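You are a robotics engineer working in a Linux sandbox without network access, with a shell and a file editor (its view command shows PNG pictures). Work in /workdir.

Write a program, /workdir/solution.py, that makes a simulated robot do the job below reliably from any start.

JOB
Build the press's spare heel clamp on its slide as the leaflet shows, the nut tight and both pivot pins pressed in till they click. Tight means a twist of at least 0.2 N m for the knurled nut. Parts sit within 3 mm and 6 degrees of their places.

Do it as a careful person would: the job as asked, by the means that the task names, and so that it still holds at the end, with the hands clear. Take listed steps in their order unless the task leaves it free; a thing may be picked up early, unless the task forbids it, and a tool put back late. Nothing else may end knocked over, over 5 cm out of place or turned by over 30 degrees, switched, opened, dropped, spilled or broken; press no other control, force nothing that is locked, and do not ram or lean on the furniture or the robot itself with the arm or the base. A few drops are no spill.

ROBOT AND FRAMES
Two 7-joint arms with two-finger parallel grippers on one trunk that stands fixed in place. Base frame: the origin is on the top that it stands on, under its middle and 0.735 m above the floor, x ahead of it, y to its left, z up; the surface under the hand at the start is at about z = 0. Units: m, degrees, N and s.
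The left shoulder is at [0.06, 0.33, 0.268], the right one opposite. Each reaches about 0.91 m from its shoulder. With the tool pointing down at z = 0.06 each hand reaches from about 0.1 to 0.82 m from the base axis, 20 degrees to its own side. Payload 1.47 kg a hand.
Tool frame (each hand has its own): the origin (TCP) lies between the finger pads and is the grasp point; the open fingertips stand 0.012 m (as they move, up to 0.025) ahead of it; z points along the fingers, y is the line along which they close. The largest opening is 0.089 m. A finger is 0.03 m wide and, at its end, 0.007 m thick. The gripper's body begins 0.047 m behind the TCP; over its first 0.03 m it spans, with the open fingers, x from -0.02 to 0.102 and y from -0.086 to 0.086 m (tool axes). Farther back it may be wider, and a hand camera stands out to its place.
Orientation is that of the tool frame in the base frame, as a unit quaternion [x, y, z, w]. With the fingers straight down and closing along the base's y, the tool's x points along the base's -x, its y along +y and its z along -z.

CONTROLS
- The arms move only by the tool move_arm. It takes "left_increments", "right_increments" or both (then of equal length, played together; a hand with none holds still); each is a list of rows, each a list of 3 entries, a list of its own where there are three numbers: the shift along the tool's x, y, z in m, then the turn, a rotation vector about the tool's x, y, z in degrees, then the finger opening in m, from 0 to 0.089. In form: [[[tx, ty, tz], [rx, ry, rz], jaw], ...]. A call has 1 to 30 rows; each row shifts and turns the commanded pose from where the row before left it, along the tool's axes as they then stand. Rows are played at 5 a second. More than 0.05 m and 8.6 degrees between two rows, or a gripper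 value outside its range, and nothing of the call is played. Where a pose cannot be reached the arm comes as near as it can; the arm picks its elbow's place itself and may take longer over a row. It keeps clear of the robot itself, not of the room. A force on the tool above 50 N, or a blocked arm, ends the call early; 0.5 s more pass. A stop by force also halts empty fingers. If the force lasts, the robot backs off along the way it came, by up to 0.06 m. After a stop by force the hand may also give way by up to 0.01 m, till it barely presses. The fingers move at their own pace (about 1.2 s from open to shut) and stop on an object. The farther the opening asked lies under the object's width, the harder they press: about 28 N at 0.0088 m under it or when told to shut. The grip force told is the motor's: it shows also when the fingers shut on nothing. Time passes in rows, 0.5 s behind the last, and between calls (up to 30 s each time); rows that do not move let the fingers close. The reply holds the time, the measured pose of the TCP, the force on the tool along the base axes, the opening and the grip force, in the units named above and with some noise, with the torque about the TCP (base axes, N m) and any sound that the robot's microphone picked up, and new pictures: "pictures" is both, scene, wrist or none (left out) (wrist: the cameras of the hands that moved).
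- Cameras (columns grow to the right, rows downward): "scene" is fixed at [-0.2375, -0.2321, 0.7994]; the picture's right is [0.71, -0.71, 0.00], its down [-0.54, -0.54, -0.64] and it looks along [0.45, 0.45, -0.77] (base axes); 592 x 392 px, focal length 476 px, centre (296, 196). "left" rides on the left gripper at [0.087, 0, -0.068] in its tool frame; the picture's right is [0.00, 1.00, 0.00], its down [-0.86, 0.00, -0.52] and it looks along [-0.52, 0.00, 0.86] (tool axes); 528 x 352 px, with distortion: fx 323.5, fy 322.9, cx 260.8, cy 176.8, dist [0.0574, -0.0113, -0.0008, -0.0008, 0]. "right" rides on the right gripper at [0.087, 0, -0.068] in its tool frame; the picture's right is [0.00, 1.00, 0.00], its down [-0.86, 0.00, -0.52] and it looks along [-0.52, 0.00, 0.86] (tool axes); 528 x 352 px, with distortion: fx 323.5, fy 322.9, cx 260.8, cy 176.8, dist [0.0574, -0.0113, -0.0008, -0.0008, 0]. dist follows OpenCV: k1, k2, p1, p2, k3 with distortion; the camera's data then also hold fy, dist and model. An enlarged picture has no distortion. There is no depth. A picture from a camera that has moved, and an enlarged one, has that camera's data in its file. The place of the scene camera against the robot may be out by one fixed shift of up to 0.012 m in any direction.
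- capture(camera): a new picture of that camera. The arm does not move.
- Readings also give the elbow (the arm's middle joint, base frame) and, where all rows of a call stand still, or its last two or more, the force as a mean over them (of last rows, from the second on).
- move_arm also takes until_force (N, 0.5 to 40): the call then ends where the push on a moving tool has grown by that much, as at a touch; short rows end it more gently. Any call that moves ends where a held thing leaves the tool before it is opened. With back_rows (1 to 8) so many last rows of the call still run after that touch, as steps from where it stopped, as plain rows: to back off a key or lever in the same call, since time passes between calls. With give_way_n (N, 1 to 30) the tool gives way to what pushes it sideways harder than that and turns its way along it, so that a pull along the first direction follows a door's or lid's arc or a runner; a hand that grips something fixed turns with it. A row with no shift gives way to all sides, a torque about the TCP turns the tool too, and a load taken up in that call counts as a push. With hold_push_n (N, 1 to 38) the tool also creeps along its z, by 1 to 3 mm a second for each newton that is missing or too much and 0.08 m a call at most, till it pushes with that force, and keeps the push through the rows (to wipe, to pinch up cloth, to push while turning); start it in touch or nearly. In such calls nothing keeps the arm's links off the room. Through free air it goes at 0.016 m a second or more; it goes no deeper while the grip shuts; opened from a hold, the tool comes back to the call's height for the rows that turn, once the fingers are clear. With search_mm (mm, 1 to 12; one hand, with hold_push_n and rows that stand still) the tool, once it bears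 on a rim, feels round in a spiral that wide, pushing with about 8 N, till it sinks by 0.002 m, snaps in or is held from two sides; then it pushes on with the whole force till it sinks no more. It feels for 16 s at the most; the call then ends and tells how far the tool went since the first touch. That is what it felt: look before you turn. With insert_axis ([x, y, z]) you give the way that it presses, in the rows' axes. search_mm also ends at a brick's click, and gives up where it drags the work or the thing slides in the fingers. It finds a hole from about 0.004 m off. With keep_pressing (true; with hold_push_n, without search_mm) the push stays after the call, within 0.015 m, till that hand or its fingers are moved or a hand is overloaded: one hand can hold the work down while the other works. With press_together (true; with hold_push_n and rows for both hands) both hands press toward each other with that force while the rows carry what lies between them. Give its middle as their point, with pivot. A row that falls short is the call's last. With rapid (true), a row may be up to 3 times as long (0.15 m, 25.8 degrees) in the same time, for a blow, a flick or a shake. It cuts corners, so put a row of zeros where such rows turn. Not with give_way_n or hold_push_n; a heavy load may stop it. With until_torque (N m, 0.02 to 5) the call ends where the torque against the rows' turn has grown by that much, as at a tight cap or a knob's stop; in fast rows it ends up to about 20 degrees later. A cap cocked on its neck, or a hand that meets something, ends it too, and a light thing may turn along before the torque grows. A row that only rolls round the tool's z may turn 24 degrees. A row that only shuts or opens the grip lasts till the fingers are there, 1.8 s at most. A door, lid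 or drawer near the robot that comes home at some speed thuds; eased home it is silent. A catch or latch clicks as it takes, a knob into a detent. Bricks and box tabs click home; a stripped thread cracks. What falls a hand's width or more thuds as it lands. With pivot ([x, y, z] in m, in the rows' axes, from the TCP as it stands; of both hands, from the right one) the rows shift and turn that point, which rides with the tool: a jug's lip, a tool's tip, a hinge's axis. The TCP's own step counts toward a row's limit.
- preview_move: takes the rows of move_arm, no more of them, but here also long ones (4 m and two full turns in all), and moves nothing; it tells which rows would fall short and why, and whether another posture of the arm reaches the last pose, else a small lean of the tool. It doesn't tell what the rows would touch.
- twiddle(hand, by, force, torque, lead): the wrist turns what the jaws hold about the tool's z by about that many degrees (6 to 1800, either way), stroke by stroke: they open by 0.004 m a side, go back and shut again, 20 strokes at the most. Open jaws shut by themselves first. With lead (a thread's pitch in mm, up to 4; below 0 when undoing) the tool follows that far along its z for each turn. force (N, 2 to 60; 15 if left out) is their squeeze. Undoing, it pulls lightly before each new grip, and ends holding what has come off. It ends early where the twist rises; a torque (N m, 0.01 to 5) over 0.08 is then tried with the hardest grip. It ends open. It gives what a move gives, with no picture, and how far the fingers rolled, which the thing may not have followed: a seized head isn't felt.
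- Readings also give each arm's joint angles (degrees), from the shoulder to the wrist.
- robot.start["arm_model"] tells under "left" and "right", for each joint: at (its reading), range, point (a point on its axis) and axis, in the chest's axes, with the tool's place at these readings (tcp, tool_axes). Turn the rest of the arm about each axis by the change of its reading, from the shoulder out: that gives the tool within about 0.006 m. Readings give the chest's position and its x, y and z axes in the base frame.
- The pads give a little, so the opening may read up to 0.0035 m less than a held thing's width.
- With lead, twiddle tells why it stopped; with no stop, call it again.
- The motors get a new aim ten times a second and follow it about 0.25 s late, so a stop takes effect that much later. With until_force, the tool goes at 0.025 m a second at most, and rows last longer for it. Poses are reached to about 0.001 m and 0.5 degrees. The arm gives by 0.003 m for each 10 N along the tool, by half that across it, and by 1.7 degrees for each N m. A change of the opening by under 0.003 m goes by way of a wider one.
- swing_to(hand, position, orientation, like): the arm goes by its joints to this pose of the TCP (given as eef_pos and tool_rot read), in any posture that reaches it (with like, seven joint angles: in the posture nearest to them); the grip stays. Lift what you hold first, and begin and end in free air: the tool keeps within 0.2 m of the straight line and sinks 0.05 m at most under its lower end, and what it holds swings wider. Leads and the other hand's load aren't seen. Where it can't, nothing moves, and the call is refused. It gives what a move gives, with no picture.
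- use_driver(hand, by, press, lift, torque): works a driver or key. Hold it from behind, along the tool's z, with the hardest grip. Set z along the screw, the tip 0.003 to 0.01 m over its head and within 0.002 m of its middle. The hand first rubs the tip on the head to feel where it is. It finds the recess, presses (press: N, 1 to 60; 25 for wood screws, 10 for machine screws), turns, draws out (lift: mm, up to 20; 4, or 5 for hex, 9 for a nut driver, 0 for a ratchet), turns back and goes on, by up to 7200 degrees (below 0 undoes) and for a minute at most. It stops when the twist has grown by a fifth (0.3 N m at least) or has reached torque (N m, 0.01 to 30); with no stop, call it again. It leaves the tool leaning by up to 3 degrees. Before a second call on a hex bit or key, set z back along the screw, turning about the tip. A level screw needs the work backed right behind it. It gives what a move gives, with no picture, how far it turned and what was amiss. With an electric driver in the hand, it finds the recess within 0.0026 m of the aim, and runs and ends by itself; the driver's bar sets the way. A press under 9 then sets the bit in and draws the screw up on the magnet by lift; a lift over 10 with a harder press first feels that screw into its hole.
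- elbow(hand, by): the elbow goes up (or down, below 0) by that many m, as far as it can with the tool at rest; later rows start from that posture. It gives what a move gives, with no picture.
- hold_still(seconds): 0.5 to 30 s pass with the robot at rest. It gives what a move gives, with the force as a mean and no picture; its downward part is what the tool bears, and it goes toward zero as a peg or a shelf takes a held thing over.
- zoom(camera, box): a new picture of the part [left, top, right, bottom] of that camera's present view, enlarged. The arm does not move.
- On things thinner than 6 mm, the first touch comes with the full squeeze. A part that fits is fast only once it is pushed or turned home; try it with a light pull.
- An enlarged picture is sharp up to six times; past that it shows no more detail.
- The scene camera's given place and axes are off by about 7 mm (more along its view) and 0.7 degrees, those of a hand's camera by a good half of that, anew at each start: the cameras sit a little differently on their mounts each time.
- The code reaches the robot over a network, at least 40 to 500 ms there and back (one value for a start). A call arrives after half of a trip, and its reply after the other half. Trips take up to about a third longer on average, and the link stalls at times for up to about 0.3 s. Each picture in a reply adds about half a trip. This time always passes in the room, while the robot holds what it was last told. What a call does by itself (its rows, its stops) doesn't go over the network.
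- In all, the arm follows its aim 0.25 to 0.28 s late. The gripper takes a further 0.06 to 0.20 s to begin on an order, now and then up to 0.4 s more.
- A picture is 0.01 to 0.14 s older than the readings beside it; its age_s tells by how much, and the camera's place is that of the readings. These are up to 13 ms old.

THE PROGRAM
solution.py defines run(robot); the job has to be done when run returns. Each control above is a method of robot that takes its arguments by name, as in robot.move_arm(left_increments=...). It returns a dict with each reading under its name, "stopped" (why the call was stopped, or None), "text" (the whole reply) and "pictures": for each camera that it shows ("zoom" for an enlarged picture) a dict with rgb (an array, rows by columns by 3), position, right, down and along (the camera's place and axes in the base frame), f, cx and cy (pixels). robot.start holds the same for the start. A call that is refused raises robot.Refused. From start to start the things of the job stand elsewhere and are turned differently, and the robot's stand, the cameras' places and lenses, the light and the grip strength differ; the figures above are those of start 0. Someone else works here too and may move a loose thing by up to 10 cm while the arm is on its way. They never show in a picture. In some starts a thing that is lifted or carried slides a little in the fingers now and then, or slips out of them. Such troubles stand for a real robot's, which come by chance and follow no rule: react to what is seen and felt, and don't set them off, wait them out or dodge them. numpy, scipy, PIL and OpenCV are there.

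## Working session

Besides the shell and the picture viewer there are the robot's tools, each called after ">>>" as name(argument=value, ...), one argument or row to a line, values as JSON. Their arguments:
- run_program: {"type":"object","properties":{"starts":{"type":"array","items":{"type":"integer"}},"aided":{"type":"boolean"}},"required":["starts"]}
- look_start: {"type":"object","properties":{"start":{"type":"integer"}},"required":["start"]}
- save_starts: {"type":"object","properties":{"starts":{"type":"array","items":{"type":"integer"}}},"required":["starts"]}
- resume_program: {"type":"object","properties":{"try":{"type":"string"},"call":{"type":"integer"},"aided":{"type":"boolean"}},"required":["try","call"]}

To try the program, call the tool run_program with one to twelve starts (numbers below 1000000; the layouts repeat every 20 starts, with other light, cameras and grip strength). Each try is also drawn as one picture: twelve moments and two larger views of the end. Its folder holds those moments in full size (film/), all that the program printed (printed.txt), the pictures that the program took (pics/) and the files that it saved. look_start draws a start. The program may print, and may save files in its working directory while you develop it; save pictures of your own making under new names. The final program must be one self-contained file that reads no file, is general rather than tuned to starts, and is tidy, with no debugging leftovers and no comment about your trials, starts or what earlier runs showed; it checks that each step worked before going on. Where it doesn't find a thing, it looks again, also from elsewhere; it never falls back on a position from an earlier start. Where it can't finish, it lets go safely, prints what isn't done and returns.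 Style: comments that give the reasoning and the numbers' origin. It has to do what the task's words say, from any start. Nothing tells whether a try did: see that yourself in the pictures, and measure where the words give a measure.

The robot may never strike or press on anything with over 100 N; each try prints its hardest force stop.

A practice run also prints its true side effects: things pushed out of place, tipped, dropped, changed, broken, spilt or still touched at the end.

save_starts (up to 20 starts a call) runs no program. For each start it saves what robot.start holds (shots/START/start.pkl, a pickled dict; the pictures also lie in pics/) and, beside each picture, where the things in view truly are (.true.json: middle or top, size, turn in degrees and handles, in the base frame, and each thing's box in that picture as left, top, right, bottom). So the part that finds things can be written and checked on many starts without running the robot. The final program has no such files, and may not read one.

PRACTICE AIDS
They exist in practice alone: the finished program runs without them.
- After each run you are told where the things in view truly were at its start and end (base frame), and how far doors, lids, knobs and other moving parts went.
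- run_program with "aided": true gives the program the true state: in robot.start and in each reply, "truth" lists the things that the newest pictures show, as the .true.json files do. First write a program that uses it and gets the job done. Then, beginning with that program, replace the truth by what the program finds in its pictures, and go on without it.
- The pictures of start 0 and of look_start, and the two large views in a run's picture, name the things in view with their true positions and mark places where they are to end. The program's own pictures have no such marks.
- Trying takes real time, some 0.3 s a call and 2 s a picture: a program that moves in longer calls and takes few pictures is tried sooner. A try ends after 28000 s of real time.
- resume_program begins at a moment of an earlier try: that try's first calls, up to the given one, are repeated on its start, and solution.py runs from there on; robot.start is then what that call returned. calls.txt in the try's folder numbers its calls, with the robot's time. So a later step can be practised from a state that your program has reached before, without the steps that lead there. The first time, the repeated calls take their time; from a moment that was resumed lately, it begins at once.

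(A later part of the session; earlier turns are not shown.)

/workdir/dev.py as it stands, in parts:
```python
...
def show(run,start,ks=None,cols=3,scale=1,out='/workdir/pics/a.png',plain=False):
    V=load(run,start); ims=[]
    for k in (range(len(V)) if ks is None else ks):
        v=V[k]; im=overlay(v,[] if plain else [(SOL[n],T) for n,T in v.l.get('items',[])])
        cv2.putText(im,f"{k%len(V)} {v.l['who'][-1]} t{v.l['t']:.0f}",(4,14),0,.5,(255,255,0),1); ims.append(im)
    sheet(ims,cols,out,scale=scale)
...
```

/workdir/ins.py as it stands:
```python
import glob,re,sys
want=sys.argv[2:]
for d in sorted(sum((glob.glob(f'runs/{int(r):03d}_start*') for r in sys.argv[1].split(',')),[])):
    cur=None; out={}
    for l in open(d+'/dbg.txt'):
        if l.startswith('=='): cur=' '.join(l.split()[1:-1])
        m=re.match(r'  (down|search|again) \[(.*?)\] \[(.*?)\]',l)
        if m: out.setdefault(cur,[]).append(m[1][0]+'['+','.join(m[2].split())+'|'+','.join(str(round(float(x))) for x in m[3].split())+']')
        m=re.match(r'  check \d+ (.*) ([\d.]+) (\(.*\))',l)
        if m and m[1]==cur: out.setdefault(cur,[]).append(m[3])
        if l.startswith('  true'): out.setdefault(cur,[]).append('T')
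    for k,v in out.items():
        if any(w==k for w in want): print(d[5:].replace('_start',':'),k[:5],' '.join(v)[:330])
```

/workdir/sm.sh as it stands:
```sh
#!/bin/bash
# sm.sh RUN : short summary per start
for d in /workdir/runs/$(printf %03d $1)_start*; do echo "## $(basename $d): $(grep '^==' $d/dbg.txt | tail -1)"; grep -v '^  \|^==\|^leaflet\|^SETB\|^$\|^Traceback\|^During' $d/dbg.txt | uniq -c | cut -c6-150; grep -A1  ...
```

>>> run_program(
  starts=[54,59,41,46,67,48],
)

```text
start 54: the program ran to its end; ended at 780 s after 282 calls; force stops 0; side effects: none; picture: runs/035_start54/film.png
truly, at the start (base frame, m): height ring middle [0.221, -0.422, 0.006], turned -178.0 degrees; last pin middle [0.14, -0.467, 0.038], turned 160.0 degrees; heel band middle [0.235, 0.078, 0.018], turned -85.0 degrees; clamp arm middle [0.158, -0.111, 0.014], turned -87.0 degrees; clamp arm middle [0.346, -0.072, 0.014], turned -87.0 degrees; tie bar middle [0.328, -0.473, 0.005], turned -97.0 degrees; knurled nut middle [0.247, -0.501, 0.009], turned 162.0 degrees; pivot pin middle [0.157, -0.418, 0.024], turned 160.0 degrees; pivot pin middle [0.122, -0.516, 0.024], turned 160.0 degrees; brass tube middle [0.174, -0.74, 0.018], turned 180.0 degrees; brass tube middle [0.214, -0.74, 0.018], turned 180.0 degrees; tube rest middle [0.195, -0.74, 0.009], turned -90.0 degrees; cedar side wing middle [0.194, -0.921, 0.024], turned -43.0 degrees; cedar heel block middle [0.292, -0.606, 0.025], turned 4.0 degrees; cedar toe block middle [0.299, -0.899, 0.026], turned -168.0 degrees; pin block middle [0.14, -0.467, 0.014], turned -110.0 degrees
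truly, at the end (base frame, m): height ring middle [0.221, -0.265, 0.024], turned -141.0 degrees; last pin middle [0.22, -0.265, 0.04], turned -142.0 degrees; heel band middle [0.243, -0.264, 0.036], turned -91.0 degrees; clamp arm middle [0.158, -0.111, 0.014], turned -87.0 degrees; clamp arm middle [0.346, -0.072, 0.014], turned -87.0 degrees; tie bar middle [0.328, -0.473, 0.005], turned -97.0 degrees; knurled nut middle [0.291, -0.265, 0.037], turned 165.0 degrees; pivot pin middle [0.157, -0.418, 0.024], turned 160.0 degrees; pivot pin middle [0.122, -0.516, 0.024], turned 160.0 degrees; brass tube middle [0.174, -0.74, 0.018], turned 180.0 degrees; tube rest middle [0.195, -0.74, 0.009], turned -90.0 degrees; brass tube middle [0.214, -0.74, 0.018], turned 180.0 degrees; cedar side wing middle [0.194, -0.921, 0.024], turned -43.0 degrees

start 59: the program ran to its end; ended at 943 s after 451 calls; force stops 0; side effects: none; picture: runs/035_start59/film.png
truly, at the start (base frame, m): height ring middle [0.405, -0.271, 0.006], turned -135.0 degrees; last pin middle [0.405, -0.378, 0.038], turned -130.0 degrees; heel band middle [0.066, 0.161, 0.018], turned -58.0 degrees; clamp arm middle [0.141, -0.103, 0.014], turned -37.0 degrees; clamp arm middle [0.17, 0.035, 0.014], turned -40.0 degrees; tie bar middle [0.495, -0.252, 0.005], turned -48.0 degrees; knurled nut middle [0.458, -0.338, 0.009], turned -156.0 degrees; pivot pin middle [0.366, -0.344, 0.024], turned -130.0 degrees; pivot pin middle [0.445, -0.412, 0.024], turned -130.0 degrees; heel clamp leaflet middle [0.57, -0.01, 0.133], turned -60.0 degrees; pin block middle [0.405, -0.378, 0.014], turned -40.0 degrees; brass tube middle [0.576, -0.541, 0.018], turned -135.0 degrees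; cedar heel block middle [0.564, -0.364, 0.025], turned 49.0 degrees; brass tube middle [0.604, -0.513, 0.018], turned -135.0 degrees; tube rest middle [0.59, -0.527, 0.009], turned -45.0 degrees; cedar side wing middle [0.718, -0.656, 0.024], turned 2.0 degrees
truly, at the end (base frame, m): height ring middle [0.272, -0.173, 0.024], turned -131.0 degrees; last pin middle [0.272, -0.174, 0.04], turned -128.0 degrees; heel band middle [0.288, -0.157, 0.036], turned -45.0 degrees; clamp arm middle [0.256, -0.102, 0.032], turned -45.0 degrees; clamp arm middle [0.344, -0.19, 0.032], turned -45.0 degrees; tie bar middle [0.35, -0.097, 0.035], turned -45.0 degrees; knurled nut middle [0.322, -0.123, 0.037], turned -157.0 degrees; pivot pin middle [0.238, -0.111, 0.026], turned -167.0 degrees; pivot pin middle [0.334, -0.207, 0.026], turned -127.0 degrees; heel clamp leaflet middle [0.57, -0.01, 0.133], turned -60.0 degrees

start 41: the program ran to its end; ended at 788 s after 403 calls; force stops 0; side effects: none; picture: runs/035_start41/film.png
truly, at the start (base frame, m): height ring middle [0.227, -0.015, 0.006], turned 175.0 degrees; last pin middle [0.118, -0.077, 0.038], turned -150.0 degrees; heel band middle [0.196, 0.477, 0.018], turned -88.0 degrees; clamp arm middle [0.229, 0.302, 0.014], turned -95.0 degrees; clamp arm middle [0.31, 0.382, 0.014], turned -93.0 degrees; tie bar middle [0.32, -0.074, 0.005], turned -74.0 degrees; knurled nut middle [0.214, -0.077, 0.009], turned 157.0 degrees; pivot pin middle [0.092, -0.032, 0.024], turned -150.0 degrees; pivot pin middle [0.144, -0.123, 0.024], turned -150.0 degrees; heel clamp leaflet middle [0.502, 0.032, 0.133], turned -91.0 degrees; cedar heel block middle [0.292, -0.206, 0.025],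 turned 4.0 degrees; pin block middle [0.118, -0.077, 0.014], turned -60.0 degrees
truly, at the end (base frame, m): height ring middle [0.221, 0.135, 0.024], turned 174.0 degrees; last pin middle [0.22, 0.135, 0.04], turned -150.0 degrees; heel band middle [0.243, 0.136, 0.036], turned -90.0 degrees; clamp arm middle [0.258, 0.197, 0.032], turned -90.0 degrees; clamp arm middle [0.259, 0.073, 0.032], turned -90.0 degrees; tie bar middle [0.327, 0.135, 0.035], turned -90.0 degrees; knurled nut middle [0.291, 0.135, 0.037], turned -152.0 degrees; pivot pin middle [0.24, 0.203, 0.026], turned 148.0 degrees; pivot pin middle [0.24, 0.067, 0.026], turned -143.0 degrees; shoe tree leaflet middle [0.519, -0.42, 0.133], turned -90.0 degrees; heel clamp leaflet middle [0.502, 0.032, 0.133], turned -91.0 degrees; cedar toe block middle [0.299, -0.499, 0.026], turned -168.0 degrees; cedar side wing middle [0.194, -0.521, 0.024], turned -43.0 degrees; brass tube middle [0.214, -0.34, 0.018], turned 180.0 degrees; tube rest middle [0.195, -0.34, 0.009], turned -90.0 degrees; brass tube middle [0.174, -0.34, 0.018], turned 180.0 degrees

start 46: the program ran to its end; ended at 918 s after 407 calls; force stops 0; side effects: none; picture: runs/035_start46/film.png
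truly, at the start (base frame, m): height ring middle [0.243, -0.513, 0.006], turned 176.0 degrees; last pin middle [0.09, -0.537, 0.038], turned 161.0 degrees; heel band middle [0.159, 0.009, 0.018], turned -114.0 degrees; clamp arm middle [0.152, -0.194, 0.014], turned -85.0 degrees; clamp arm middle [0.177, -0.1, 0.014], turned -89.0 degrees; tie bar middle [0.344, -0.572, 0.005], turned -73.0 degrees; knurled nut middle [0.186, -0.555, 0.009], turned -170.0 degrees; pivot pin middle [0.107, -0.488, 0.024], turned 161.0 degrees; pivot pin middle [0.073, -0.586, 0.024], turned 161.0 degrees; brass tube middle [0.174, -0.84, 0.018], turned 180.0 degrees; brass tube middle [0.214, -0.84, 0.018], turned 180.0 degrees; tube rest middle [0.195, -0.84, 0.009], turned -90.0 degrees; pin block middle [0.09, -0.537, 0.014], turned -109.0 degrees; cedar heel block middle [0.292, -0.706, 0.025], turned 4.0 degrees; heel clamp leaflet middle [0.539, -0.356, 0.133], turned -98.0 degrees; cedar side wing middle [0.194, -1.021, 0.024], turned -43.0 degrees
truly, at the end (base frame, m): height ring middle [0.22, -0.366, 0.024], turned -148.0 degrees; last pin middle [0.22, -0.365, 0.04], turned -132.0 degrees; heel band middle [0.244, -0.365, 0.036], turned -90.0 degrees; clamp arm middle [0.258, -0.302, 0.032], turned -90.0 degrees; clamp arm middle [0.259, -0.428, 0.032], turned -89.0 degrees; tie bar middle [0.328, -0.365, 0.035], turned -89.0 degrees; knurled nut middle [0.291, -0.365, 0.037], turned -132.0 degrees; pivot pin middle [0.24, -0.297, 0.026], turned -70.0 degrees; pivot pin middle [0.24, -0.433, 0.026], turned 177.0 degrees; brass tube middle [0.174, -0.84, 0.018], turned 180.0 degrees; pin block middle [0.091, -0.537, 0.014], turned -109.0 degrees; tube rest middle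 [0.195, -0.84, 0.009], turned -90.0 degrees; brass tube middle [0.214, -0.84, 0.018], turned 180.0 degrees; cedar heel block middle [0.292, -0.706, 0.025], turned 4.0 degrees

start 67: the program ran to its end; ended at 821 s after 454 calls; force stops 0; side effects: none; picture: runs/035_start67/film.png
truly, at the start (base frame, m): height ring middle [0.495, 0.437, 0.006], turned -67.0 degrees; last pin middle [0.59, 0.325, 0.038], turned -79.0 degrees; heel band middle [0.19, -0.029, 0.018], turned 56.0 degrees; clamp arm middle [0.263, 0.174, 0.014], turned 53.0 degrees; clamp arm middle [0.178, 0.131, 0.014], turned 34.0 degrees; tie bar middle [0.371, 0.494, 0.005], turned 21.0 degrees; knurled nut middle [0.422, 0.43, 0.009], turned -33.0 degrees; pivot pin middle [0.539, 0.315, 0.024], turned -79.0 degrees; pivot pin middle [0.641, 0.335, 0.024], turned -79.0 degrees; heel clamp leaflet middle [0.215, 0.59, 0.133], turned 47.0 degrees; pin block middle [0.59, 0.325, 0.014], turned 11.0 degrees; cedar heel block middle [0.575, 0.564, 0.025], turned 139.0 degrees
truly, at the end (base frame, m): height ring middle [0.385, 0.273, 0.024], turned -84.0 degrees; last pin middle [0.386, 0.273, 0.04], turned -74.0 degrees; heel band middle [0.369, 0.289, 0.036], turned 46.0 degrees; clamp arm middle [0.314, 0.255, 0.032], turned 46.0 degrees; clamp arm middle [0.403, 0.343, 0.032], turned 46.0 degrees; tie bar middle [0.309, 0.348, 0.035], turned 45.0 degrees; knurled nut middle [0.335, 0.323, 0.037], turned -111.0 degrees; pivot pin middle [0.323, 0.238, 0.026], turned -51.0 degrees; pivot pin middle [0.419, 0.335, 0.026], turned -38.0 degrees; heel clamp leaflet middle [0.215, 0.59, 0.133], turned 47.0 degrees; shoe care box middle [0.282, -0.517, 0.015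], turned 135.0 degrees; blue polish tin middle [0.579, -0.616, 0.015], turned 132.0 degrees; shoe tree leaflet middle [0.566, 0.876, 0.133], turned 45.0 degrees; black polish tin middle [0.512, -0.697, 0.015], turned 122.0 degrees

start 48: the program ran to its end; ended at 1120 s after 487 calls; force stops 0; side effects: none; picture: runs/035_start48/film.png
truly, at the start (base frame, m): height ring middle [0.279, -0.502, 0.006], turned 178.0 degrees; last pin middle [0.134, -0.566, 0.038], turned -160.0 degrees; clamp arm middle [0.291, -0.218, 0.014], turned -104.0 degrees; tie bar middle [0.368, -0.537, 0.005], turned -105.0 degrees; knurled nut middle [0.294, -0.603, 0.009], turned -159.0 degrees; pivot pin middle [0.117, -0.517, 0.024], turned -160.0 degrees; pivot pin middle [0.151, -0.615, 0.024], turned -160.0 degrees; brass tube middle [0.174, -0.84, 0.018], turned 180.0 degrees; heel clamp leaflet middle [0.529, -0.313, 0.133], turned -87.0 degrees; brass tube middle [0.214, -0.84, 0.018], turned 180.0 degrees; pin block middle [0.134, -0.566, 0.014], turned -70.0 degrees; tube rest middle [0.195, -0.84, 0.009], turned -90.0 degrees; cedar heel block middle [0.292, -0.706, 0.025], turned 4.0 degrees; cedar side wing middle [0.194, -1.022, 0.024], turned -43.0 degrees; cedar toe block middle [0.298, -0.999, 0.026], turned -168.0 degrees
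truly, at the end (base frame, m): height ring middle [0.22, -0.364, 0.024], turned -122.0 degrees; last pin middle [0.219, -0.365, 0.04], turned -119.0 degrees; heel band middle [0.242, -0.366, 0.036], turned -89.0 degrees; clamp arm middle [0.259, -0.302, 0.032], turned -89.0 degrees; clamp arm middle [0.258, -0.427, 0.032], turned -88.0 degrees; tie bar middle [0.328, -0.362, 0.035], turned -91.0 degrees; knurled nut middle [0.291, -0.365, 0.037], turned -130.0 degrees; pivot pin middle [0.24, -0.297, 0.026], turned -101.0 degrees; pivot pin middle [0.24, -0.433, 0.026], turned -156.0 degrees; brass tube middle [0.174, -0.84, 0.018], turned 180.0 degrees; pin block middle [0.134, -0.565, 0.014], turned -70.0 degrees; tube rest middle [0.195, -0.84, 0.009], turned -90.0 degrees; brass tube middle [0.214, -0.84, 0.018], turned 180.0 degrees; cedar heel block middle [0.292, -0.706, 0.025], turned 4.0 degrees
```

```bash
cd /workdir; ./sm.sh 35; python3 ins.py 35 "heel band" "red arm" "green arm" "tie bar"; grep -h "  slide" runs/035*/dbg.txt | awk '{printf "%s %s  ",$3,$4}'
```

```text
## 035_start41: == end 777.4
 1 The heel clamp is built.
## 035_start46: == end 898.4
 1 heel band: the fingers did not get down to it
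 1 The heel clamp is built.
## 035_start48: == end 1100.5
 1 The heel clamp is built.
## 035_start54: == knurled nut 197.1
 2 knurled nut: it slipped out of the fingers
 1 Stopped: the nut is still loose after twice the turns that it needs.
 1 Not done: knurled nut, red arm, green arm, red arm's pivot pin, green arm's pivot pin, tie bar.
## 035_start59: == end 927.2
 1 heel band: the fingers did not shut on it
 1 heel band: it lay awkwardly and had to be moved first
 1 The heel clamp is built.
## 035_start67: == end 807.3
 1 height ring: it slipped out of the fingers
 1 heel band: it slipped out of the fingers
 1 red arm: it slipped out of the fingers
 1 The heel clamp is built.
035:41 heel  d[-0.5,-0.8,25.8|0,-1,-1] s[-0.6,-0.5,0.6|0,0,-1] (0.1,-0.1,0.1,1.1) (-0.3,-0.0,0.2,1.3) T (0.7,0.6,0.1,-0.2)
035:41 red a d[0.2,0.2,0.4|1,0,-3] (-0.2,0.4,-0.0,-0.4) (-0.5,0.4,0.0,-0.5) T (0.2,-0.6,-0.0,-0.7) T (0.5,0.8,0.0,0.1)
035:41 green d[-0.8,-1.4,-0.5|0,1,-2] (-0.5,-1.0,-0.0,-1.5) (-0.7,-1.5,-0.0,-1.4) T (0.2,-0.5,-0.1,-0.8) T (0.4,0.5,-0.1,-0.1)
035:41 tie b d[0.6,-0.8,0.6|0,0,-2] (0.5,-0.7,0.0,-0.3) (-0.3,-0.1,0.0,-0.3) T (-0.5,0.4,0.0,0.1)
035:46 heel  d[2.3,-0.2,25.7|-1,0,0] s[-0.,-0.2,-0.5|-1,1,1] (-0.0,0.1,0.1,-1.2) (0.2,-0.2,0.0,-1.4) T (0.7,0.1,0.0,-0.2)
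035:46 red a d[0.8,0.5,0.4|-1,-1,-3] (0.6,0.3,0.1,0.0) (0.5,0.5,-0.0,-0.0) T (0.4,1.5,-0.0,1.3) T (0.5,1.5,-0.0,1.3) T (0.6,0.4,-0.0,0.5)
035:46 green d[-0.1,-0.8,-0.2|1,0,-3] (-0.0,-0.8,-0.1,-0.5) (-0.1,-1.0,-0.1,-0.6) T (0.5,0.5,-0.1,0.1)
035:46 tie b d[0.7,-1.8,1.3|0,0,-3] (-0.0,-1.2,0.1,0.4) (0.2,-1.0,0.0,0.3) T (0.2,0.1,0.1,0.5)
035:48 heel  d[0.4,-0.,-0.|0,2,0] (-0.5,0.3,0.0,0.3) (-0.5,-0.5,0.0,0.2) T (-0.9,-0.4,0.0,0.7) T (-0.7,-0.4,0.0,0.9) T (-0.7,-0.3,0.0,1.1)
035:48 red a d[-0.3,-0.3,0.1|0,0,-2] (-0.0,0.0,0.1,-0.2) (-0.2,-0.2,0.0,-0.1) T (-0.3,-0.7,0.0,-0.6) T (-0.3,-0.9,-0.0,-0.7) T (0.1,0.3,0.0,-0.7)
035:48 green d[0.3,0.8,8.|1,-1,-3] s[1.7,3.,-1.1|0,-1,-3] (0.5,1.7,0.0,2.7) (0.5,1.2,-0.1,2.8) T (0.2,0.2,-0.1,1.5) T (0.2,0.3,-0.1,1.5) T (0.1,0.2,-0.1,1.4)
035:48 tie b d[0.6,-0.1,0.5|0,0,-1] (1.5,-1.0,0.1,-0.3) (1.5,-0.9,0.0,-0.3) T (2.0,-0.3,0.0,-1.2) T (2.3,-0.1,0.0,-1.3) T (2.7,-0.0,0.0,-1.4)
035:54 heel  d[0.2,0.8,12.2|0,-1,-1] a[-0.4,0.5,-0.2|0,0,1] (-0.7,0.7,-0.1,-0.5) (-0.5,0.5,-0.1,-0.6) T (-0.6,0.4,-0.1,-0.7) T (-0.2,0.6,-0.1,-0.1)
035:59 heel  d[-0.5,-0.1,0.4|0,0,-2] (-0.7,0.4,0.1,-0.3) (-0.7,0.2,0.1,-0.5) T (-0.5,0.5,0.1,-0.2)
035:59 red a d[0.1,-0.2,0.2|0,0,-4] (0.2,0.2,0.1,-0.3) (0.4,-0.4,0.0,-0.4) T (0.4,-0.2,0.0,-0.1)
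035:59 green d[-0.9,-0.3,-0.4|0,0,-4] (-0.2,0.3,0.0,-0.0) (0.4,-0.5,-0.0,-0.1) T (0.4,-1.0,-0.0,-0.7) T (0.4,0.4,-0.0,-0.0)
035:59 tie b d[-0.9,0.6,15.2|0,0,-1] s[-0.3,-0.3,6.2|0,0,-2] d[1.2,-0.8,1.1|0,-1,-1] (-0.2,-0.0,0.1,-0.5) (-0.4,-0.6,0.0,-0.5) T (-1.0,-1.0,0.0,0.4)
035:67 heel  d[0.6,0.6,-0.4|0,0,3] (0.3,-0.5,0.2,0.1) (0.1,-0.4,0.0,0.1) T (0.6,-0.5,0.1,0.6) T (0.5,0.6,0.1,0.7)
035:67 red a d[0.6,-0.3,0.2|0,0,-1] (-1.0,-0.6,0.0,-0.2) (-0.6,-0.3,-0.1,-0.2) T (-0.7,0.2,-0.1,0.6)
035:67 green d[0.6,-0.4,0.1|-1,-1,-3] (-0.4,-0.1,-0.0,-0.1) (-0.3,-0.4,-0.1,-0.1) T (-0.4,-1.2,-0.1,-0.9) T (-0.6,-0.3,-0.1,-0.2)
035:67 tie b d[-0.4,-0.7,0.9|0,0,-3] (0.9,0.8,0.1,0.2) (1.2,0.7,0.0,0.2) T (1.0,0.3,0.0,-0.1)
0.91 (0.1,0.1,-0.0,-0.0)  0.89 (0.2,0.2,-0.1,-0.0)  0.94 (0.3,0.2,-0.2,-0.0)  0.95 (0.3,0.0,-0.2,-0.0)  0.93 (0.1,0.2,-0.0,-0.0)  0.96 (0.4,0.3,-0.3,-0.0)  0.96 (0.3,0.2,0.1,-0.0)  0.94 (0.4,0.1,-0.2,-0.0)  0.95 (0.1,0.3,-0.3,-0.0)  0.96 (0.5,0.4,-0.3,-0.0)  0.97 (0.6,1.1,-0.1,-0.1)  0.94 (0.2,0.6,0.2,-0.1)  0.94 (0.1,0.7,-0.3,-0.1)  0.94 (0.3,0.8,-0.2,-0.1)  0.92 (-0.1,-0.4,0.0,0.0)  0.92 (-0.0,-0.2,-0.1,-0.0)  0.95 (0.6,0.5,-0.1,0.0)  0.96 (0.5,0.4,-0.2,0.0)  0.95 (0.4,0.3,-0.2,-0.0)  0.95 (0.3,0.4,-0.1,-0.0)  0.94 (-0.0,-0.4,-0.0,-0.0)  0.94 (-0.2,-0.4,-0.1,-0.0)  0.92 (-0.2,-0.4,-0.1,-0.0)  0.93 (0.5,0.7,-0.3,0.0)  0.96 (-0.1,-0.6,0.0,-0.0)  0.95 (0.4,0.4,0.1,0.0)  0.96 (0.3,0.6,-0.0,-0.0)  0.96 (0.3,0.6,0.1,0.0)  0.91 (-0.0,-0.6,-0.2,0.0)  0.91 (-0.2,-0.7,-0.3,0.0)  0.91 (0.0,-0.6,-0.2,0.0)  0.9 (0.2,-0.4,-0.5,0.0)  0.97 (-0.1,0.7,-0.4,0.1)  0.96 (0.1,0.7,-0.5,0.0)  0.97 (-0.1,0.8,-0.5,0.0)  0.96 (0.2,0.6,-0.4,0.0)  0.95 (-0.0,-0.5,-0.3,0.0)  0.95 (0.1,-0.7,-0.6,0.0)  0.96 (0.2,-0.6,-0.2,0.0)  0.96 (0.1,-0.9,-0.5,0.0)  0.96 (0.1,-0.9,-0.5,0.0)  0.97 (0.0,-0.6,-0.5,0.0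)  0.97 (0.0,-0.4,-0.2,0.0)  0.95 (0.1,0.8,-0.2,0.0)  0.95 (0.0,0.5,-0.5,0.0)  0.95 (0.2,0.7,-0.1,0.0)  0.95 (0.0,0.5,-0.5,0.0)  0.95 (0.1,0.7,-0.4,0.0)  0.9 (0.2,-0.8,-0.3,0.0)  0.92 (-0.0,-0.0,-0.4,0.0)  0.94 (-0.1,0.1,-0.2,0.0)  0.91 (-0.0,-0.1,-0.1,0.0)  0.88 (-0.3,1.1,-0.3,-0.0)  0.94 (-0.4,1.5,-0.2,0.0)  0.93 (-0.6,1.4,-0.3,0.0)  0.9 (-0.8,-0.1,-0.3,0.0)  0.9 (-0.6,-0.1,-0.2,0.0)  0.91 (-0.6,0.0,-0.1,0.0)  0.92 (-0.6,0.0,-0.1,0.0)  0.91 (-0.3,1.5,-0.1,0.0)  0.93 (-0.8,-0.3,-0.1,0.0)  0.94 (-0.2,1.2,-0.0,-0.0)  0.93 (-0.4,1.4,-0.2,0.0)  0.93 (-0.4,1.2,-0.2,0.0)  0.94 (-0.2,0.2,-0.1,-0.0)  0.93 (-0.4,0.1,0.0,-0.0)  0.93 (-0.3,0.1,-0.1,-0.0)  0.96 (-0.3,0.2,-0.2,-0.0)  0.96 (-0.3,0.1,-0.1,-0.0)  0.96 (-0.3,0.1,-0.1,-0.0)  0.95 (-0.5,0.2,-0.1,-0.0)  0.94 (-0.5,0.0,-0.1,-0.0)  0.95 (-0.2,0.1,0.0,-0.0)  0.95 (-0.2,0.3,-0.0,-0.0)  0.97 (-0.3,-0.0,-0.0,-0.0)  0.96 (0.3,-0.2,-0.0,-0.0)  0.95 (0.3,-0.3,-0.1,-0.0)  0.96 (0.6,-0.0,0.1,-0.0)  
```

```bash
cd /workdir && grep -B1 -A3 "<drag<true_up {" runs/035_start48/trace.txt | cut -c1-175 | sed 's/play<//; s/M\[.*\] w/w/' | sed -n '1,18p;55,75p'; grep -A2 "  true" runs/035_start48/dbg.txt | grep "choose\|grip" | cut -c1-150 | sed -n '1,4p;19,24p'
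```

```text
97 t183.3 r grip<pick  p[ 216.5 -402.5   62.7] F[0.2, 0.2, -0.1] w9.9 q[-44 -43  33 178  23  53 -38] 
98 t189.2 r drag<true_up {'until_force': 12} p[ 216.4 -402.5   62.8] F[0.0, 0.0, 0.1] w9.9 q[-44 -44  33 178  23  53 -38] 
99 t190.8 r grip<let_go  p[ 216.4 -402.5   62.8] F[0.9, 0.0, -0.7] w16.3 q[-44 -43  33 178  23  53 -38] 
100 t192.7 r line<let_go  p[ 219.6 -403.    83. ] F[-0.1, -0.4, -0.2] w16.3 q[-44 -48  31 176  21  59 -38] 
101 t194.3 r line<let_go  p[ 229.4 -402.5  132.4] F[0.6, -0.4, 0.1] w16.3 q[-44 -53  27 169  17  70 -38] 
--
112 t214.9 r grip<pick  p[ 215.5 -403.1   62.6] F[1.2, 2.3, -0.1] w9.5 q[-42 -43  31 178  21  52 -38] 
113 t220.9 r drag<true_up {'until_force': 12} p[ 215.5 -403.    62.8] F[-2.4, 3.3, 1.8] w9.5 q[-43 -42  31 178  21  52 -37] 
114 t222.2 r grip<let_go  p[ 215.6 -403.1   62.8] F[-0.4, 0.3, -0.6] w16.0 q[-42 -43  31 178  21  52 -37] 
115 t223.8 r line<let_go  p[ 219.7 -403.    83. ] F[-0.2, -0.1, 0.0] w16.0 q[-43 -48  30 176  21  59 -38] 
116 t225.7 r line<let_go  p[ 227.9 -403.4  132.4] F[-0.3, 0.0, -0.4] w16.0 q[-44 -53  26 170  17  70 -38] 
--
127 t246.5 r grip<pick  p[ 217.  -403.6   62.6] F[1.4, 2.3, 0.8] w9.9 q[-43 -42  31 178  21  52 -38] 
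128 t252.5 r drag<true_up {'until_force': 12} p[ 216.7 -402.9   62.6] F[-0.4, 2.4, 0.7] w9.9 q[-43 -42  31 178  22  52 -37] 
129 t253.8 r grip<let_go  p[ 216.5 -403.9   62.8] F[0.3, 0.4, -0.7] w16.5 q[-43 -42  31 178  21  52 -38] 
130 t255.7 r line<let_go  p[ 220.4 -403.8   82.4] F[0.8, -0.9, -0.4] w16.5 q[-43 -46  30 176  20  58 -38] 
131 t257.4 r line<let_go  p[ 228.8 -403.9  131.8] F[-0.1, -0.4, 0.2] w16.5 q[-45 -52  27 169  17  70 -38] 
--
434 t1033.8 r grip<pick  p[ 329.2 -339.8   56.9] F[-0.7, 1.0, 0.0] w20.0 q[ 10 -19 -15 169  -9  30  94] 
435 t1035.4 r drag<true_up {'until_force': 12} p[ 328.9 -341.    56.3] F[-1.4, -0.9, 0.0] w22.6 q[  9 -18 -13 168  -8  31  99] stopped in row 3 (righ
436 t1037.2 r grip<let_go  p[ 328.8 -341.    56.2] F[0.1, 0.1, 0.4] w27.5 q[  8 -18 -13 168  -8  31 101] 
437 t1039.1 r line<let_go  p[ 329.1 -341.    76.3] F[-0.7, 0.1, 0.5] w27.5 q[  8 -23 -12 167  -8  36 101] 
438 t1040.9 r line<let_go  p[ 329.6 -340.6  125.9] F[-0.3, 0.4, -1.2] w27.5 q[  7 -32 -10 164  -7  49 101] 
--
449 t1061.5 r grip<pick  p[ 328.7 -339.8   57. ] F[-1.3, -0.5, 1.2] w19.9 q[  8 -19 -13 169  -8  30  95] 
450 t1063.1 r drag<true_up {'until_force': 12} p[ 328.8 -340.1   56.8] F[-1.4, 0.2, 0.3] w22.1 q[  7 -19 -11 168  -7  31  99] stopped in row 3 (right 
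451 t1064.9 r grip<let_go  p[ 328.6 -340.7   57. ] F[-0.2, -0.7, 0.3] w26.6 q[  7 -19 -11 168  -7  31 100] 
452 t1066.8 r line<let_go  p[ 329.2 -340.9   76.6] F[-0.2, 0.7, -0.4] w26.6 q[  7 -23 -10 168  -7  36 100] 
453 t1068.5 r line<let_go  p[ 329.1 -340.4  126.8] F[-0.7, -0.2, 0.6] w26.6 q[  6 -33  -9 164  -6  49 100] 
--
464 t1088.8 r grip<pick  p[ 328.5 -339.7   57. ] F[-1.2, 0.8, 2.5] w20.0 q[  8 -19 -12 169  -7  30  94] 
465 t1090.3 r drag<true_up {'until_force': 12} p[ 328.7 -340.1   56.7] F[-1.6, 0.1, 1.5] w23.7 q[  6 -18  -9 168  -6  31 100] stopped in row 3 (right h
466 t1092.0 r grip<let_go  p[ 328.9 -340.5   56.8] F[-1.0, 0.3, 0.1] w26.7 q[  6 -18  -9 168  -6  31 102] 
467 t1093.9 r line<let_go  p[ 329.1 -340.8   76.3] F[-0.7, -0.4, -0.1] w26.7 q[  5 -23  -9 167  -6  36 102] 
468 t1095.7 r line<let_go  p[ 329.1 -340.7  125.9] F[-0.2, -0.3, 0.8] w26.7 q[  5 -32  -7 164  -5  49 102] 
  choose right 4.37 4.37 True [array([-25., 172.,  63.,  27.,  -5.,   9.]), array([-25., 173.,  63.,  26.,  -4.,   9.])]
  grip 183.3 9.9 28.0 miss [ 0.3 -0.5  0.2] [ 0.2  0.2 -0.1]
  choose right 4.07 4.07 True [array([-25., 173.,  63.,  27.,  -5.,   9.]), array([-25., 173.,  63.,  26.,  -4.,   9.])]
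  grip 214.9 9.5 28.1 miss [-0.6 -0.4  0.5] [ 1.2  2.3 -0.1]
  choose right 3.24 3.24 True [array([ -2., 269.,  57., -88.,  -0.,  -0.]), array([ -3., 268.,  57., -87.,  -0.,   0.])]
  grip 1033.8 20.0 27.8 miss [-0.8 -0.3  0.5] [-0.7  1.   0. ]
  choose right 4.16 4.16 True [array([ -2., 269.,  57., -89.,  -0.,  -0.]), array([ -3., 268.,  57., -87.,   0.,  -0.])]
  grip 1061.5 19.9 27.8 miss [-0.3 -0.   0.4] [-1.3 -0.5  1.2]
  choose right 4.33 4.33 True [array([ -2., 269.,  57., -89.,  -0.,  -0.]), array([ -3., 268.,  57., -87.,   0.,  -0.])]
  grip 1088.8 20.0 27.6 miss [-0.1 -0.   0.4] [-1.2  0.8  2.5]
```

```bash
cd /workdir && sed -n '/== knurled/,$p' runs/035_start54/dbg.txt | cut -c1-230; grep "tighten" runs/035_start54/trace.txt | cut -c1-260 | sed 's/play<//; s/q\[.*\] //' | sed -n '16,50p'
```

```text
== knurled nut 197.1
  STATE 3
  choose right 1.21 1.21 True [array([-41., 251.,  29.,  -3.,   0.,   0.]), array([ 16., 240.,  57., -16.,   0.,   0.])]
  sight 23 knurled nut 0.98 (247.4,-501.0,0.0,18.0)
  grip 208.5 27.9 28.6 miss [0.4 0.6 0. ] [-0.4  0.   0. ]
  SOUND 130 212.1 play<try_travel<bring [ 283.2 -441.7   99.1] stopped in row 8 (right hand): the held thing left the tool
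knurled nut: it slipped out of the fingers
SETBACK 212.9 [ 283.1 -442.7   99.7]
  cands 24 [(0.74, '(310.1,-438.9,0.0,4.8)'), (0.64, '(315.7,-448.2,13.6,-54.7,tilt90)'), (0.52, '(333.3,-532.7,13.6,-6.6,tilt90)')]
  examine 25 knurled nut 0.74 (310.1,-438.9,0.0,4.8) (307.3,-437.6,-4.6,2.8,tilt5)
  STATE 4
  choose right 6.4 6.4 True [array([ -24.,  265.,   34., -123.,   12.,  -11.]), array([ 16., 248.,  60.,  -1.,   0.,  20.])]
  sight 27 knurled nut 0.72 (303.5,-438.9,0.0,2.9)
  grip 249.0 27.4 27.8 miss [ 0.7  0.4 -0.5] [-1.   0.   0.7]
  held first 0.68
  held 28 0.68 [-0.8  0.   3.8] [-0.   1.8  0.4] 27.4
  down [ 0.2 -0.6 12.9] [-0.4 -1.   0.2]
  SOUND 157 268.4 play<insert<_insert2 [ 304.8 -262.    70.5] the right tool went since the first touch: [0.0026, 0.0, -0.0061] | stopped in row 3 (right hand): the held thing left the tool
knurled nut: it slipped out of the fingers
SETBACK 269.2 [ 304.9 -262.    70.7]
  examine 29 knurled nut 0.75 (290.9,-264.6,28.0,-0.2) (290.8,-264.3,23.4,2.3)
  STATE 5
  choose right 5.11 5.11 True [array([ 16., 243.,  54., -13.,   2.,  10.]), array([ 16., 243.,  59., -16.,   3.,  10.])]
  sight 31 knurled nut 0.8 (291.8,-265.0,23.4,4.9)
  grip 293.9 27.5 27.9 miss [-0.2 -0.8 -0.7] [-0.2 -0.9  3.3]
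  held first 0.69
  held 32 0.69 [ 2.4  0.3 -3.4] [ 0.2 -2.8 -1.1] 27.5
  held 33 0.75 [ 1.5 -0.2 -1.9] [-0.1  0.6 -0. ] 27.5
  down [ 0.8  0.5 16. ] [ 0.3 -0.3  0.9]
  search [ 4.5 -0.7 -0.1] [-1.7  0.1  0.9] h: [0.0038, -0.0012, -0.0161] | stopped in row 3 (right hand): it sank and bears again, or is held from two sides
  check 34 knurled nut 0.74 (0.2,-0.4,-5.3,0.0)
  choose right 0.09 0.09 True [array([ 16., 240.,  57., -16.,   0.,   0.])]
  tight False 485.7 None 36.0 [ 0.3  0.1 -0.6]
  tight False 521.5 None 36.0 [ 0.4 -0.3 -0.2]
  tight False 556.5 None 36.0 [ 0.5 -0.   0.1]
  tight False 591.5 None 36.0 [ 0.9 -0.1  0.3]
  tight False 626.5 None 36.0 [ 0.3 -0.2  0.2]
  tight False 662.2 None 36.0 [ 0.2 -0.5 -0.4]
  tight False 697.5 None 36.0 [-0.2 -0.8 -0.4]
  tight False 732.8 None 36.0 [-0.6 -0.1  0.4]
  tight False 768.4 None 36.0 [ 0.1 -0.5  0.8]
Stopped: the nut is still loose after twice the turns that it needs.
Not done: knurled nut, red arm, green arm, red arm's pivot pin, green arm's pivot pin, tie bar.
206 t462.1 r tighten<fit_part  p[ 291.7 -264.1   56.3] F[1.1, -0.2, -0.6] M[0.01, 0.0, 0.02] w34.4 
207 t471.5 r tighten<fit_part  p[ 290.7 -264.4   57.5] F[-0.1, -0.4, 0.0] M[0.01, -0.04, 0.0] w34.0 
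208 t472.7 r grip<tighten  p[ 290.7 -264.4   57.5] F[-0.5, 0.0, -0.3] M[0.0, -0.01, -0.02] w27.4 
209 t476.3 r tighten<fit_part {'until_torque': 0.4} p[ 291.5 -264.4   57.4] F[-0.5, 0.0, 4.1] M[0.01, 0.02, 0.03] w27.4 
210 t477.7 r grip<tighten  p[ 291.3 -264.5   57.2] F[-0.2, 0.4, -0.1] M[0.02, 0.0, -0.01] w33.5 
211 t479.9 r line<tighten  p[ 290.9 -264.5   56.3] F[-1.1, -0.6, 0.7] M[-0.01, -0.01, 0.0] w33.5 
212 t485.7 r holds_twist<tighten<fit_part {'by': 36, 'force': 40, 'torque': 0.23, 'lead': 1.25} p[ 291.2 -264.5   56.3] F[0.2, 0.0, 0.6] M[0.01, 0.01, -0.01] w41.9 fingers rolled: 36.0 | strokes: 1
213 t487.9 r line<tighten  p[ 291.3 -264.4   57.3] F[-1.0, 0.3, 0.3] M[-0.02, -0.01, 0.0] w34.6 
214 t498.1 r tighten<fit_part  p[ 290.6 -264.4   57.3] F[-0.1, -0.2, -0.4] M[0.01, 0.01, -0.02] w33.7 
215 t507.5 r tighten<fit_part  p[ 290.6 -264.4   57.6] F[-1.0, 0.6, -0.2] M[0.01, 0.0, 0.02] w34.1 
216 t508.7 r grip<tighten  p[ 290.7 -264.5   57.7] F[-0.2, -0.8, -0.3] M[-0.01, -0.01, 0.02] w27.4 
217 t512.3 r tighten<fit_part {'until_torque': 0.4} p[ 290.8 -264.9   57.7] F[-0.4, 0.4, 4.0] M[0.02, 0.06, 0.04] w27.4 
218 t513.5 r grip<tighten  p[ 291.  -265.1   56.6] F[0.2, 0.0, 0.0] M[-0.02, 0.01, 0.03] w33.7 
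219 t515.7 r line<tighten  p[ 291.  -264.6   56.7] F[-0.6, -0.4, 0.5] M[0.02, -0.01, -0.02] w33.7 
220 t521.5 r holds_twist<tighten<fit_part {'by': 36, 'force': 40, 'torque': 0.23, 'lead': 1.25} p[ 291.3 -264.9   56.7] F[-0.5, -0.8, 0.5] M[0.0, 0.01, 0.0] w41.6 fingers rolled: 36.0 | strokes: 1
221 t523.7 r line<tighten  p[ 289.8 -264.8   56.8] F[-0.2, -0.2, -0.1] M[0.02, -0.01, -0.02] w34.4 
222 t532.9 r tighten<fit_part  p[ 291.3 -264.8   56.2] F[-0.7, 0.3, -0.3] M[0.01, 0.01, -0.01] w35.1 
223 t542.2 r tighten<fit_part  p[ 291.4 -264.8   57.1] F[0.0, -1.0, 0.0] M[0.0, 0.02, -0.02] w35.1 
224 t543.4 r grip<tighten  p[ 291.3 -264.8   57.1] F[-0.1, -0.5, 0.2] M[-0.03, -0.02, 0.01] w27.5 
225 t547.0 r tighten<fit_part {'until_torque': 0.4} p[ 290.9 -265.    57.1] F[0.6, -0.1, 0.6] M[0.01, 0.01, -0.01] w27.5 
226 t548.5 r grip<tighten  p[ 290.9 -265.    57. ] F[0.5, -0.8, -0.3] M[-0.01, 0.01, 0.0] w34.4 
227 t550.7 r line<tighten  p[ 291.1 -264.9   57. ] F[-0.3, 0.0, 0.9] M[0.0, -0.01, 0.04] w34.4 
228 t556.5 r holds_twist<tighten<fit_part {'by': 36, 'force': 40, 'torque': 0.23, 'lead': 1.25} p[ 291.4 -264.6   57. ] F[-0.4, -1.1, -0.3] M[0.0, 0.01, 0.02] w41.3 fingers rolled: 36.0 | strokes: 1
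229 t558.7 r line<tighten  p[ 290.  -264.7   56.6] F[0.7, -0.4, -0.4] M[0.01, 0.03, 0.02] w34.7 
230 t568.0 r tighten<fit_part  p[ 291.3 -264.4   57.3] F[-0.2, 1.2, 0.3] M[-0.01, 0.03, -0.02] w34.7 
231 t577.3 r tighten<fit_part  p[ 290.6 -264.7   56. ] F[-0.4, 0.2, -0.1] M[0.02, 0.01, 0.02] w34.5 
232 t578.7 r grip<tighten  p[ 290.6 -264.8   56.8] F[1.1, 0.2, 1.4] M[0.02, 0.01, 0.0] w27.2 
233 t582.3 r tighten<fit_part {'until_torque': 0.4} p[ 291.1 -264.6   57.6] F[-0.2, -0.5, 0.1] M[0.03, 0.03, 0.0] w27.2 
234 t583.5 r grip<tighten  p[ 291.1 -264.5   57.4] F[0.0, 0.3, -0.2] M[-0.01, -0.01, -0.01] w34.5 
235 t585.7 r line<tighten  p[ 291.4 -264.7   57.2] F[-0.1, 0.1, -0.2] M[-0.01, 0.03, 0.03] w34.5 
236 t591.5 r holds_twist<tighten<fit_part {'by': 36, 'force': 40, 'torque': 0.23, 'lead': 1.25} p[ 291.8 -264.7   57.2] F[0.4, -0.7, 0.1] M[0.03, 0.01, 0.0] w41.7 fingers rolled: 36.0 | strokes: 1
237 t593.7 r line<tighten  p[ 290.7 -264.7   57. ] F[0.7, -0.5, 0.0] M[-0.01, -0.01, 0.04] w33.6 
238 t603.1 r tighten<fit_part  p[ 290.8 -264.8   56. ] F[0.0, 0.0, 0.6] M[0.01, 0.0, 0.0] w33.6 
239 t612.3 r tighten<fit_part  p[ 290.  -264.5   57.4] F[-1.0, -0.2, 0.1] M[-0.01, -0.01, 0.0] w34.0 
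240 t613.5 r grip<tighten  p[ 290.7 -264.7   57.6] F[1.5, -0.2, 0.0] M[0.01, -0.04, -0.04] w27.4 
```

```bash
cd /workdir && sed -n '/^def best_first/,$p' src/d_vision.py; python3 -c "
from dev import *
show(35,54,[24,25,26,27,28,34],cols=3,scale=.8)"
```

```text
def best_first(scored):
    return sorted(scored, key=lambda entry: -entry[0])


def cheapest_first(priced):
    return sorted(priced, key=lambda entry: entry[0])


def refine(solid, T, view, freedom=ON_BENCH, axes=None, others=(), nudges=(1.3,)):
    """The best (support, pose) of several fits begun round T: a single fit may catch on a neighbouring edge."""
    up, side = view.camera[:3, 1], view.camera[:3, 0]
    if freedom[2] < 1:
        up = unit(up * (1, 1, 0))
    rough = fit(solid, T, [view], (3, 2, 1.5, 1), freedom, axes, others)
    starts = [T, rough] + [pose(sign * nudge * way) @ rough for nudge in nudges for sign in (-1, 1) for way in (up, side)]
    fits = [fit(solid, start, [view], (0.9, 0.6, 0.45), freedom, axes, others, anchor=T) for start in starts]
    return best_first((support(solid, T, view, others), T) for T in fits)[0]


def silhouette(pieces, T, view, shrink):
    """The pieces drawn at the pose T in a picture shrunk by that factor, and the drawing's corner in it."""
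    pixels = view.project(carry(T, np.vstack([corners for corners, _ in pieces]))) * shrink
    corner = np.floor(pixels.min(0)).astype(int) - 4
    drawing = np.zeros(np.minimum(np.ceil(pixels.max(0)).astype(int) + 4 - corner, 600)[::-1], np.uint8)
    ends = np.cumsum([len(corners) for corners, _ in pieces])
    for polygon, (_, convex) in zip(np.split(((pixels - corner - 0.5) * 8).astype(np.int32), ends), pieces):
        cv2.fillPoly(drawing, [cv2.convexHull(polygon) if convex else polygon], 1, shift=3)
    return drawing.astype(np.float32), corner


def find(solid, colour, lies, view, near=None, within=np.inf, others=()):
    """Places where the picture shows the solid, best first, as (score, pose).

    `lies` are its possible attitudes on the bench. Their silhouettes are slid over each patch of the solid's
    colour; the best matches are then fitted to the edges, and the score joins colour and edges."""
    middle = (solid.points.min(0) + solid.points.max(0)) / 2
    length = np.ptp(solid.points, axis=0).max()
    height = carry(lies[0], middle)[2]
    scale = view.scale(view.on_level(view.size / 2, height) if near is None else np.r_[near[:2], height])
    shrink = min(1, 70 / (length * scale))
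    span = length * scale * shrink
    coloured = cv2.resize(view.mask(colour).astype(np.float32), None, fx=shrink, fy=shrink, interpolation=cv2.INTER_AREA)
    hidden = cv2.resize(view.fingers.astype(np.float32), coloured.shape[::-1], interpolation=cv2.INTER_AREA)
    pad, slack = 700, int(0.4 * span) + 2
    padded = np.pad(coloured + 0.3 * hidden, pad, constant_values=0.3)  # what is out of sight may be either
    density = cv2.GaussianBlur(coloured, (0, 0), max(1, span / 5), borderType=cv2.BORDER_CONSTANT)
    apart = np.ones((2 * int(span / 4) + 3,) * 2, np.uint8)
    rows, columns = np.nonzero((density == cv2.dilate(density, apart)) & (density > 0.08))
    seeds = [view.on_level((np.array([columns[k], rows[k]]) + 0.5) / shrink, height)
             for k in np.argsort(-density[rows, columns])[:100]]
    seeds = [s for s in seeds if norm(s[:2]) < 1100 and (near is None or norm(s[:2] - near[:2]) < within + length / 2)]
    pieces = solid.patches()

    def slid(T):
        drawing, corner = silhouette(pieces, T, view, shrink)
        left, top = np.clip(corner + pad - slack, 0, None)
        window = padded[top:top + drawing.shape[0] + 2 * slack, left:left + drawing.shape[1] + 2 * slack]
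        if window.shape != (drawing.shape[0] + 2 * slack, drawing.shape[1] + 2 * slack):
            return 0, T
        rim = cv2.dilate(drawing, np.ones((7, 7))) - drawing
        likeness = cv2.matchTemplate(window, drawing / max(drawing.sum(), 1) - rim / max(rim.sum(), 1), cv2.TM_CCORR)
        _, best, _, shift = cv2.minMaxLoc(likeness)
        centre = carry(T, middle)
        return best, pose(view.on_level(view.project(centre) + (np.array(shift) - slack) / shrink, centre[2]) - centre) @ T

    guesses = best_first(slid(pose(np.r_[(seed - carry(lie, middle))[:2], 0]) @ lie) for seed in seeds[:16] for lie in lies)
    guesses = best_first(slid(slid(T)[1]) for _, T in guesses[:40])  # from near by, a shift changes the silhouette
    reaches = np.array([5, 4, 3, 2, 1.2, 0.8]) * (1 if length > 100 else 0.6)
    tried, results = [], []
    for likeness, T in guesses:
        if likeness < max(0.3, 0.6 * guesses[0][0]) or len(tried) == 8:
            break
        if all(norm(turn_of(inv(T) @ old)) > 25 or norm(carry(T, middle) - carry(old, middle)) > length / 4 for old in tried):
            tried.append(T)
            T = fit(solid, T, [view], reaches, ON_BENCH if view.calibrated else ON_BENCH_ROUGHLY, others=others)
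            results.append((0.75 * support(solid, T, view, others) + 0.25 * likeness, T))
    return best_first(results)


def turned(lie, period=360, step=8):
    """One attitude at every heading."""
    return [flat(yaw=yaw) @ lie for yaw in np.arange(0, period, step)]


def fit_askew(solid, guesses, eye, views, others):
    """The best (support, pose) of fits begun at the guesses, also nearer to the eye or further, level or leaning."""
    lean = min(25, 1600 / np.ptp(solid.points, axis=0).max())  # about what a step of 28 under one end gives
    turns = lean * np.array([(0, 0, 0), (1, 0, 0), (-1, 0, 0), (0, 1, 0), (0, -1, 0)])
    fits = []
    for rise, turn, T in itertools.product((0, 9, -9, 18, -18, 28), turns, guesses):
        middle = carry(T, np.mean(solid.bounds, axis=0))
        if middle[2] + rise > 0:
            start = pose(middle + rise * (eye - middle) / (eye - middle)[2], turn) @ pose(-middle) @ T
            fitted = fit(solid, start, views, (6, 5, 4, 3, 2, 1.5, 1, 0.7), ANY_WAY, others=others)
            fits.append((np.mean([support(solid, fitted, view, others) for view in views]), fitted))
            if fits[-1][0] > 0.85:
                break
    return best_first(fits)[0]
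```

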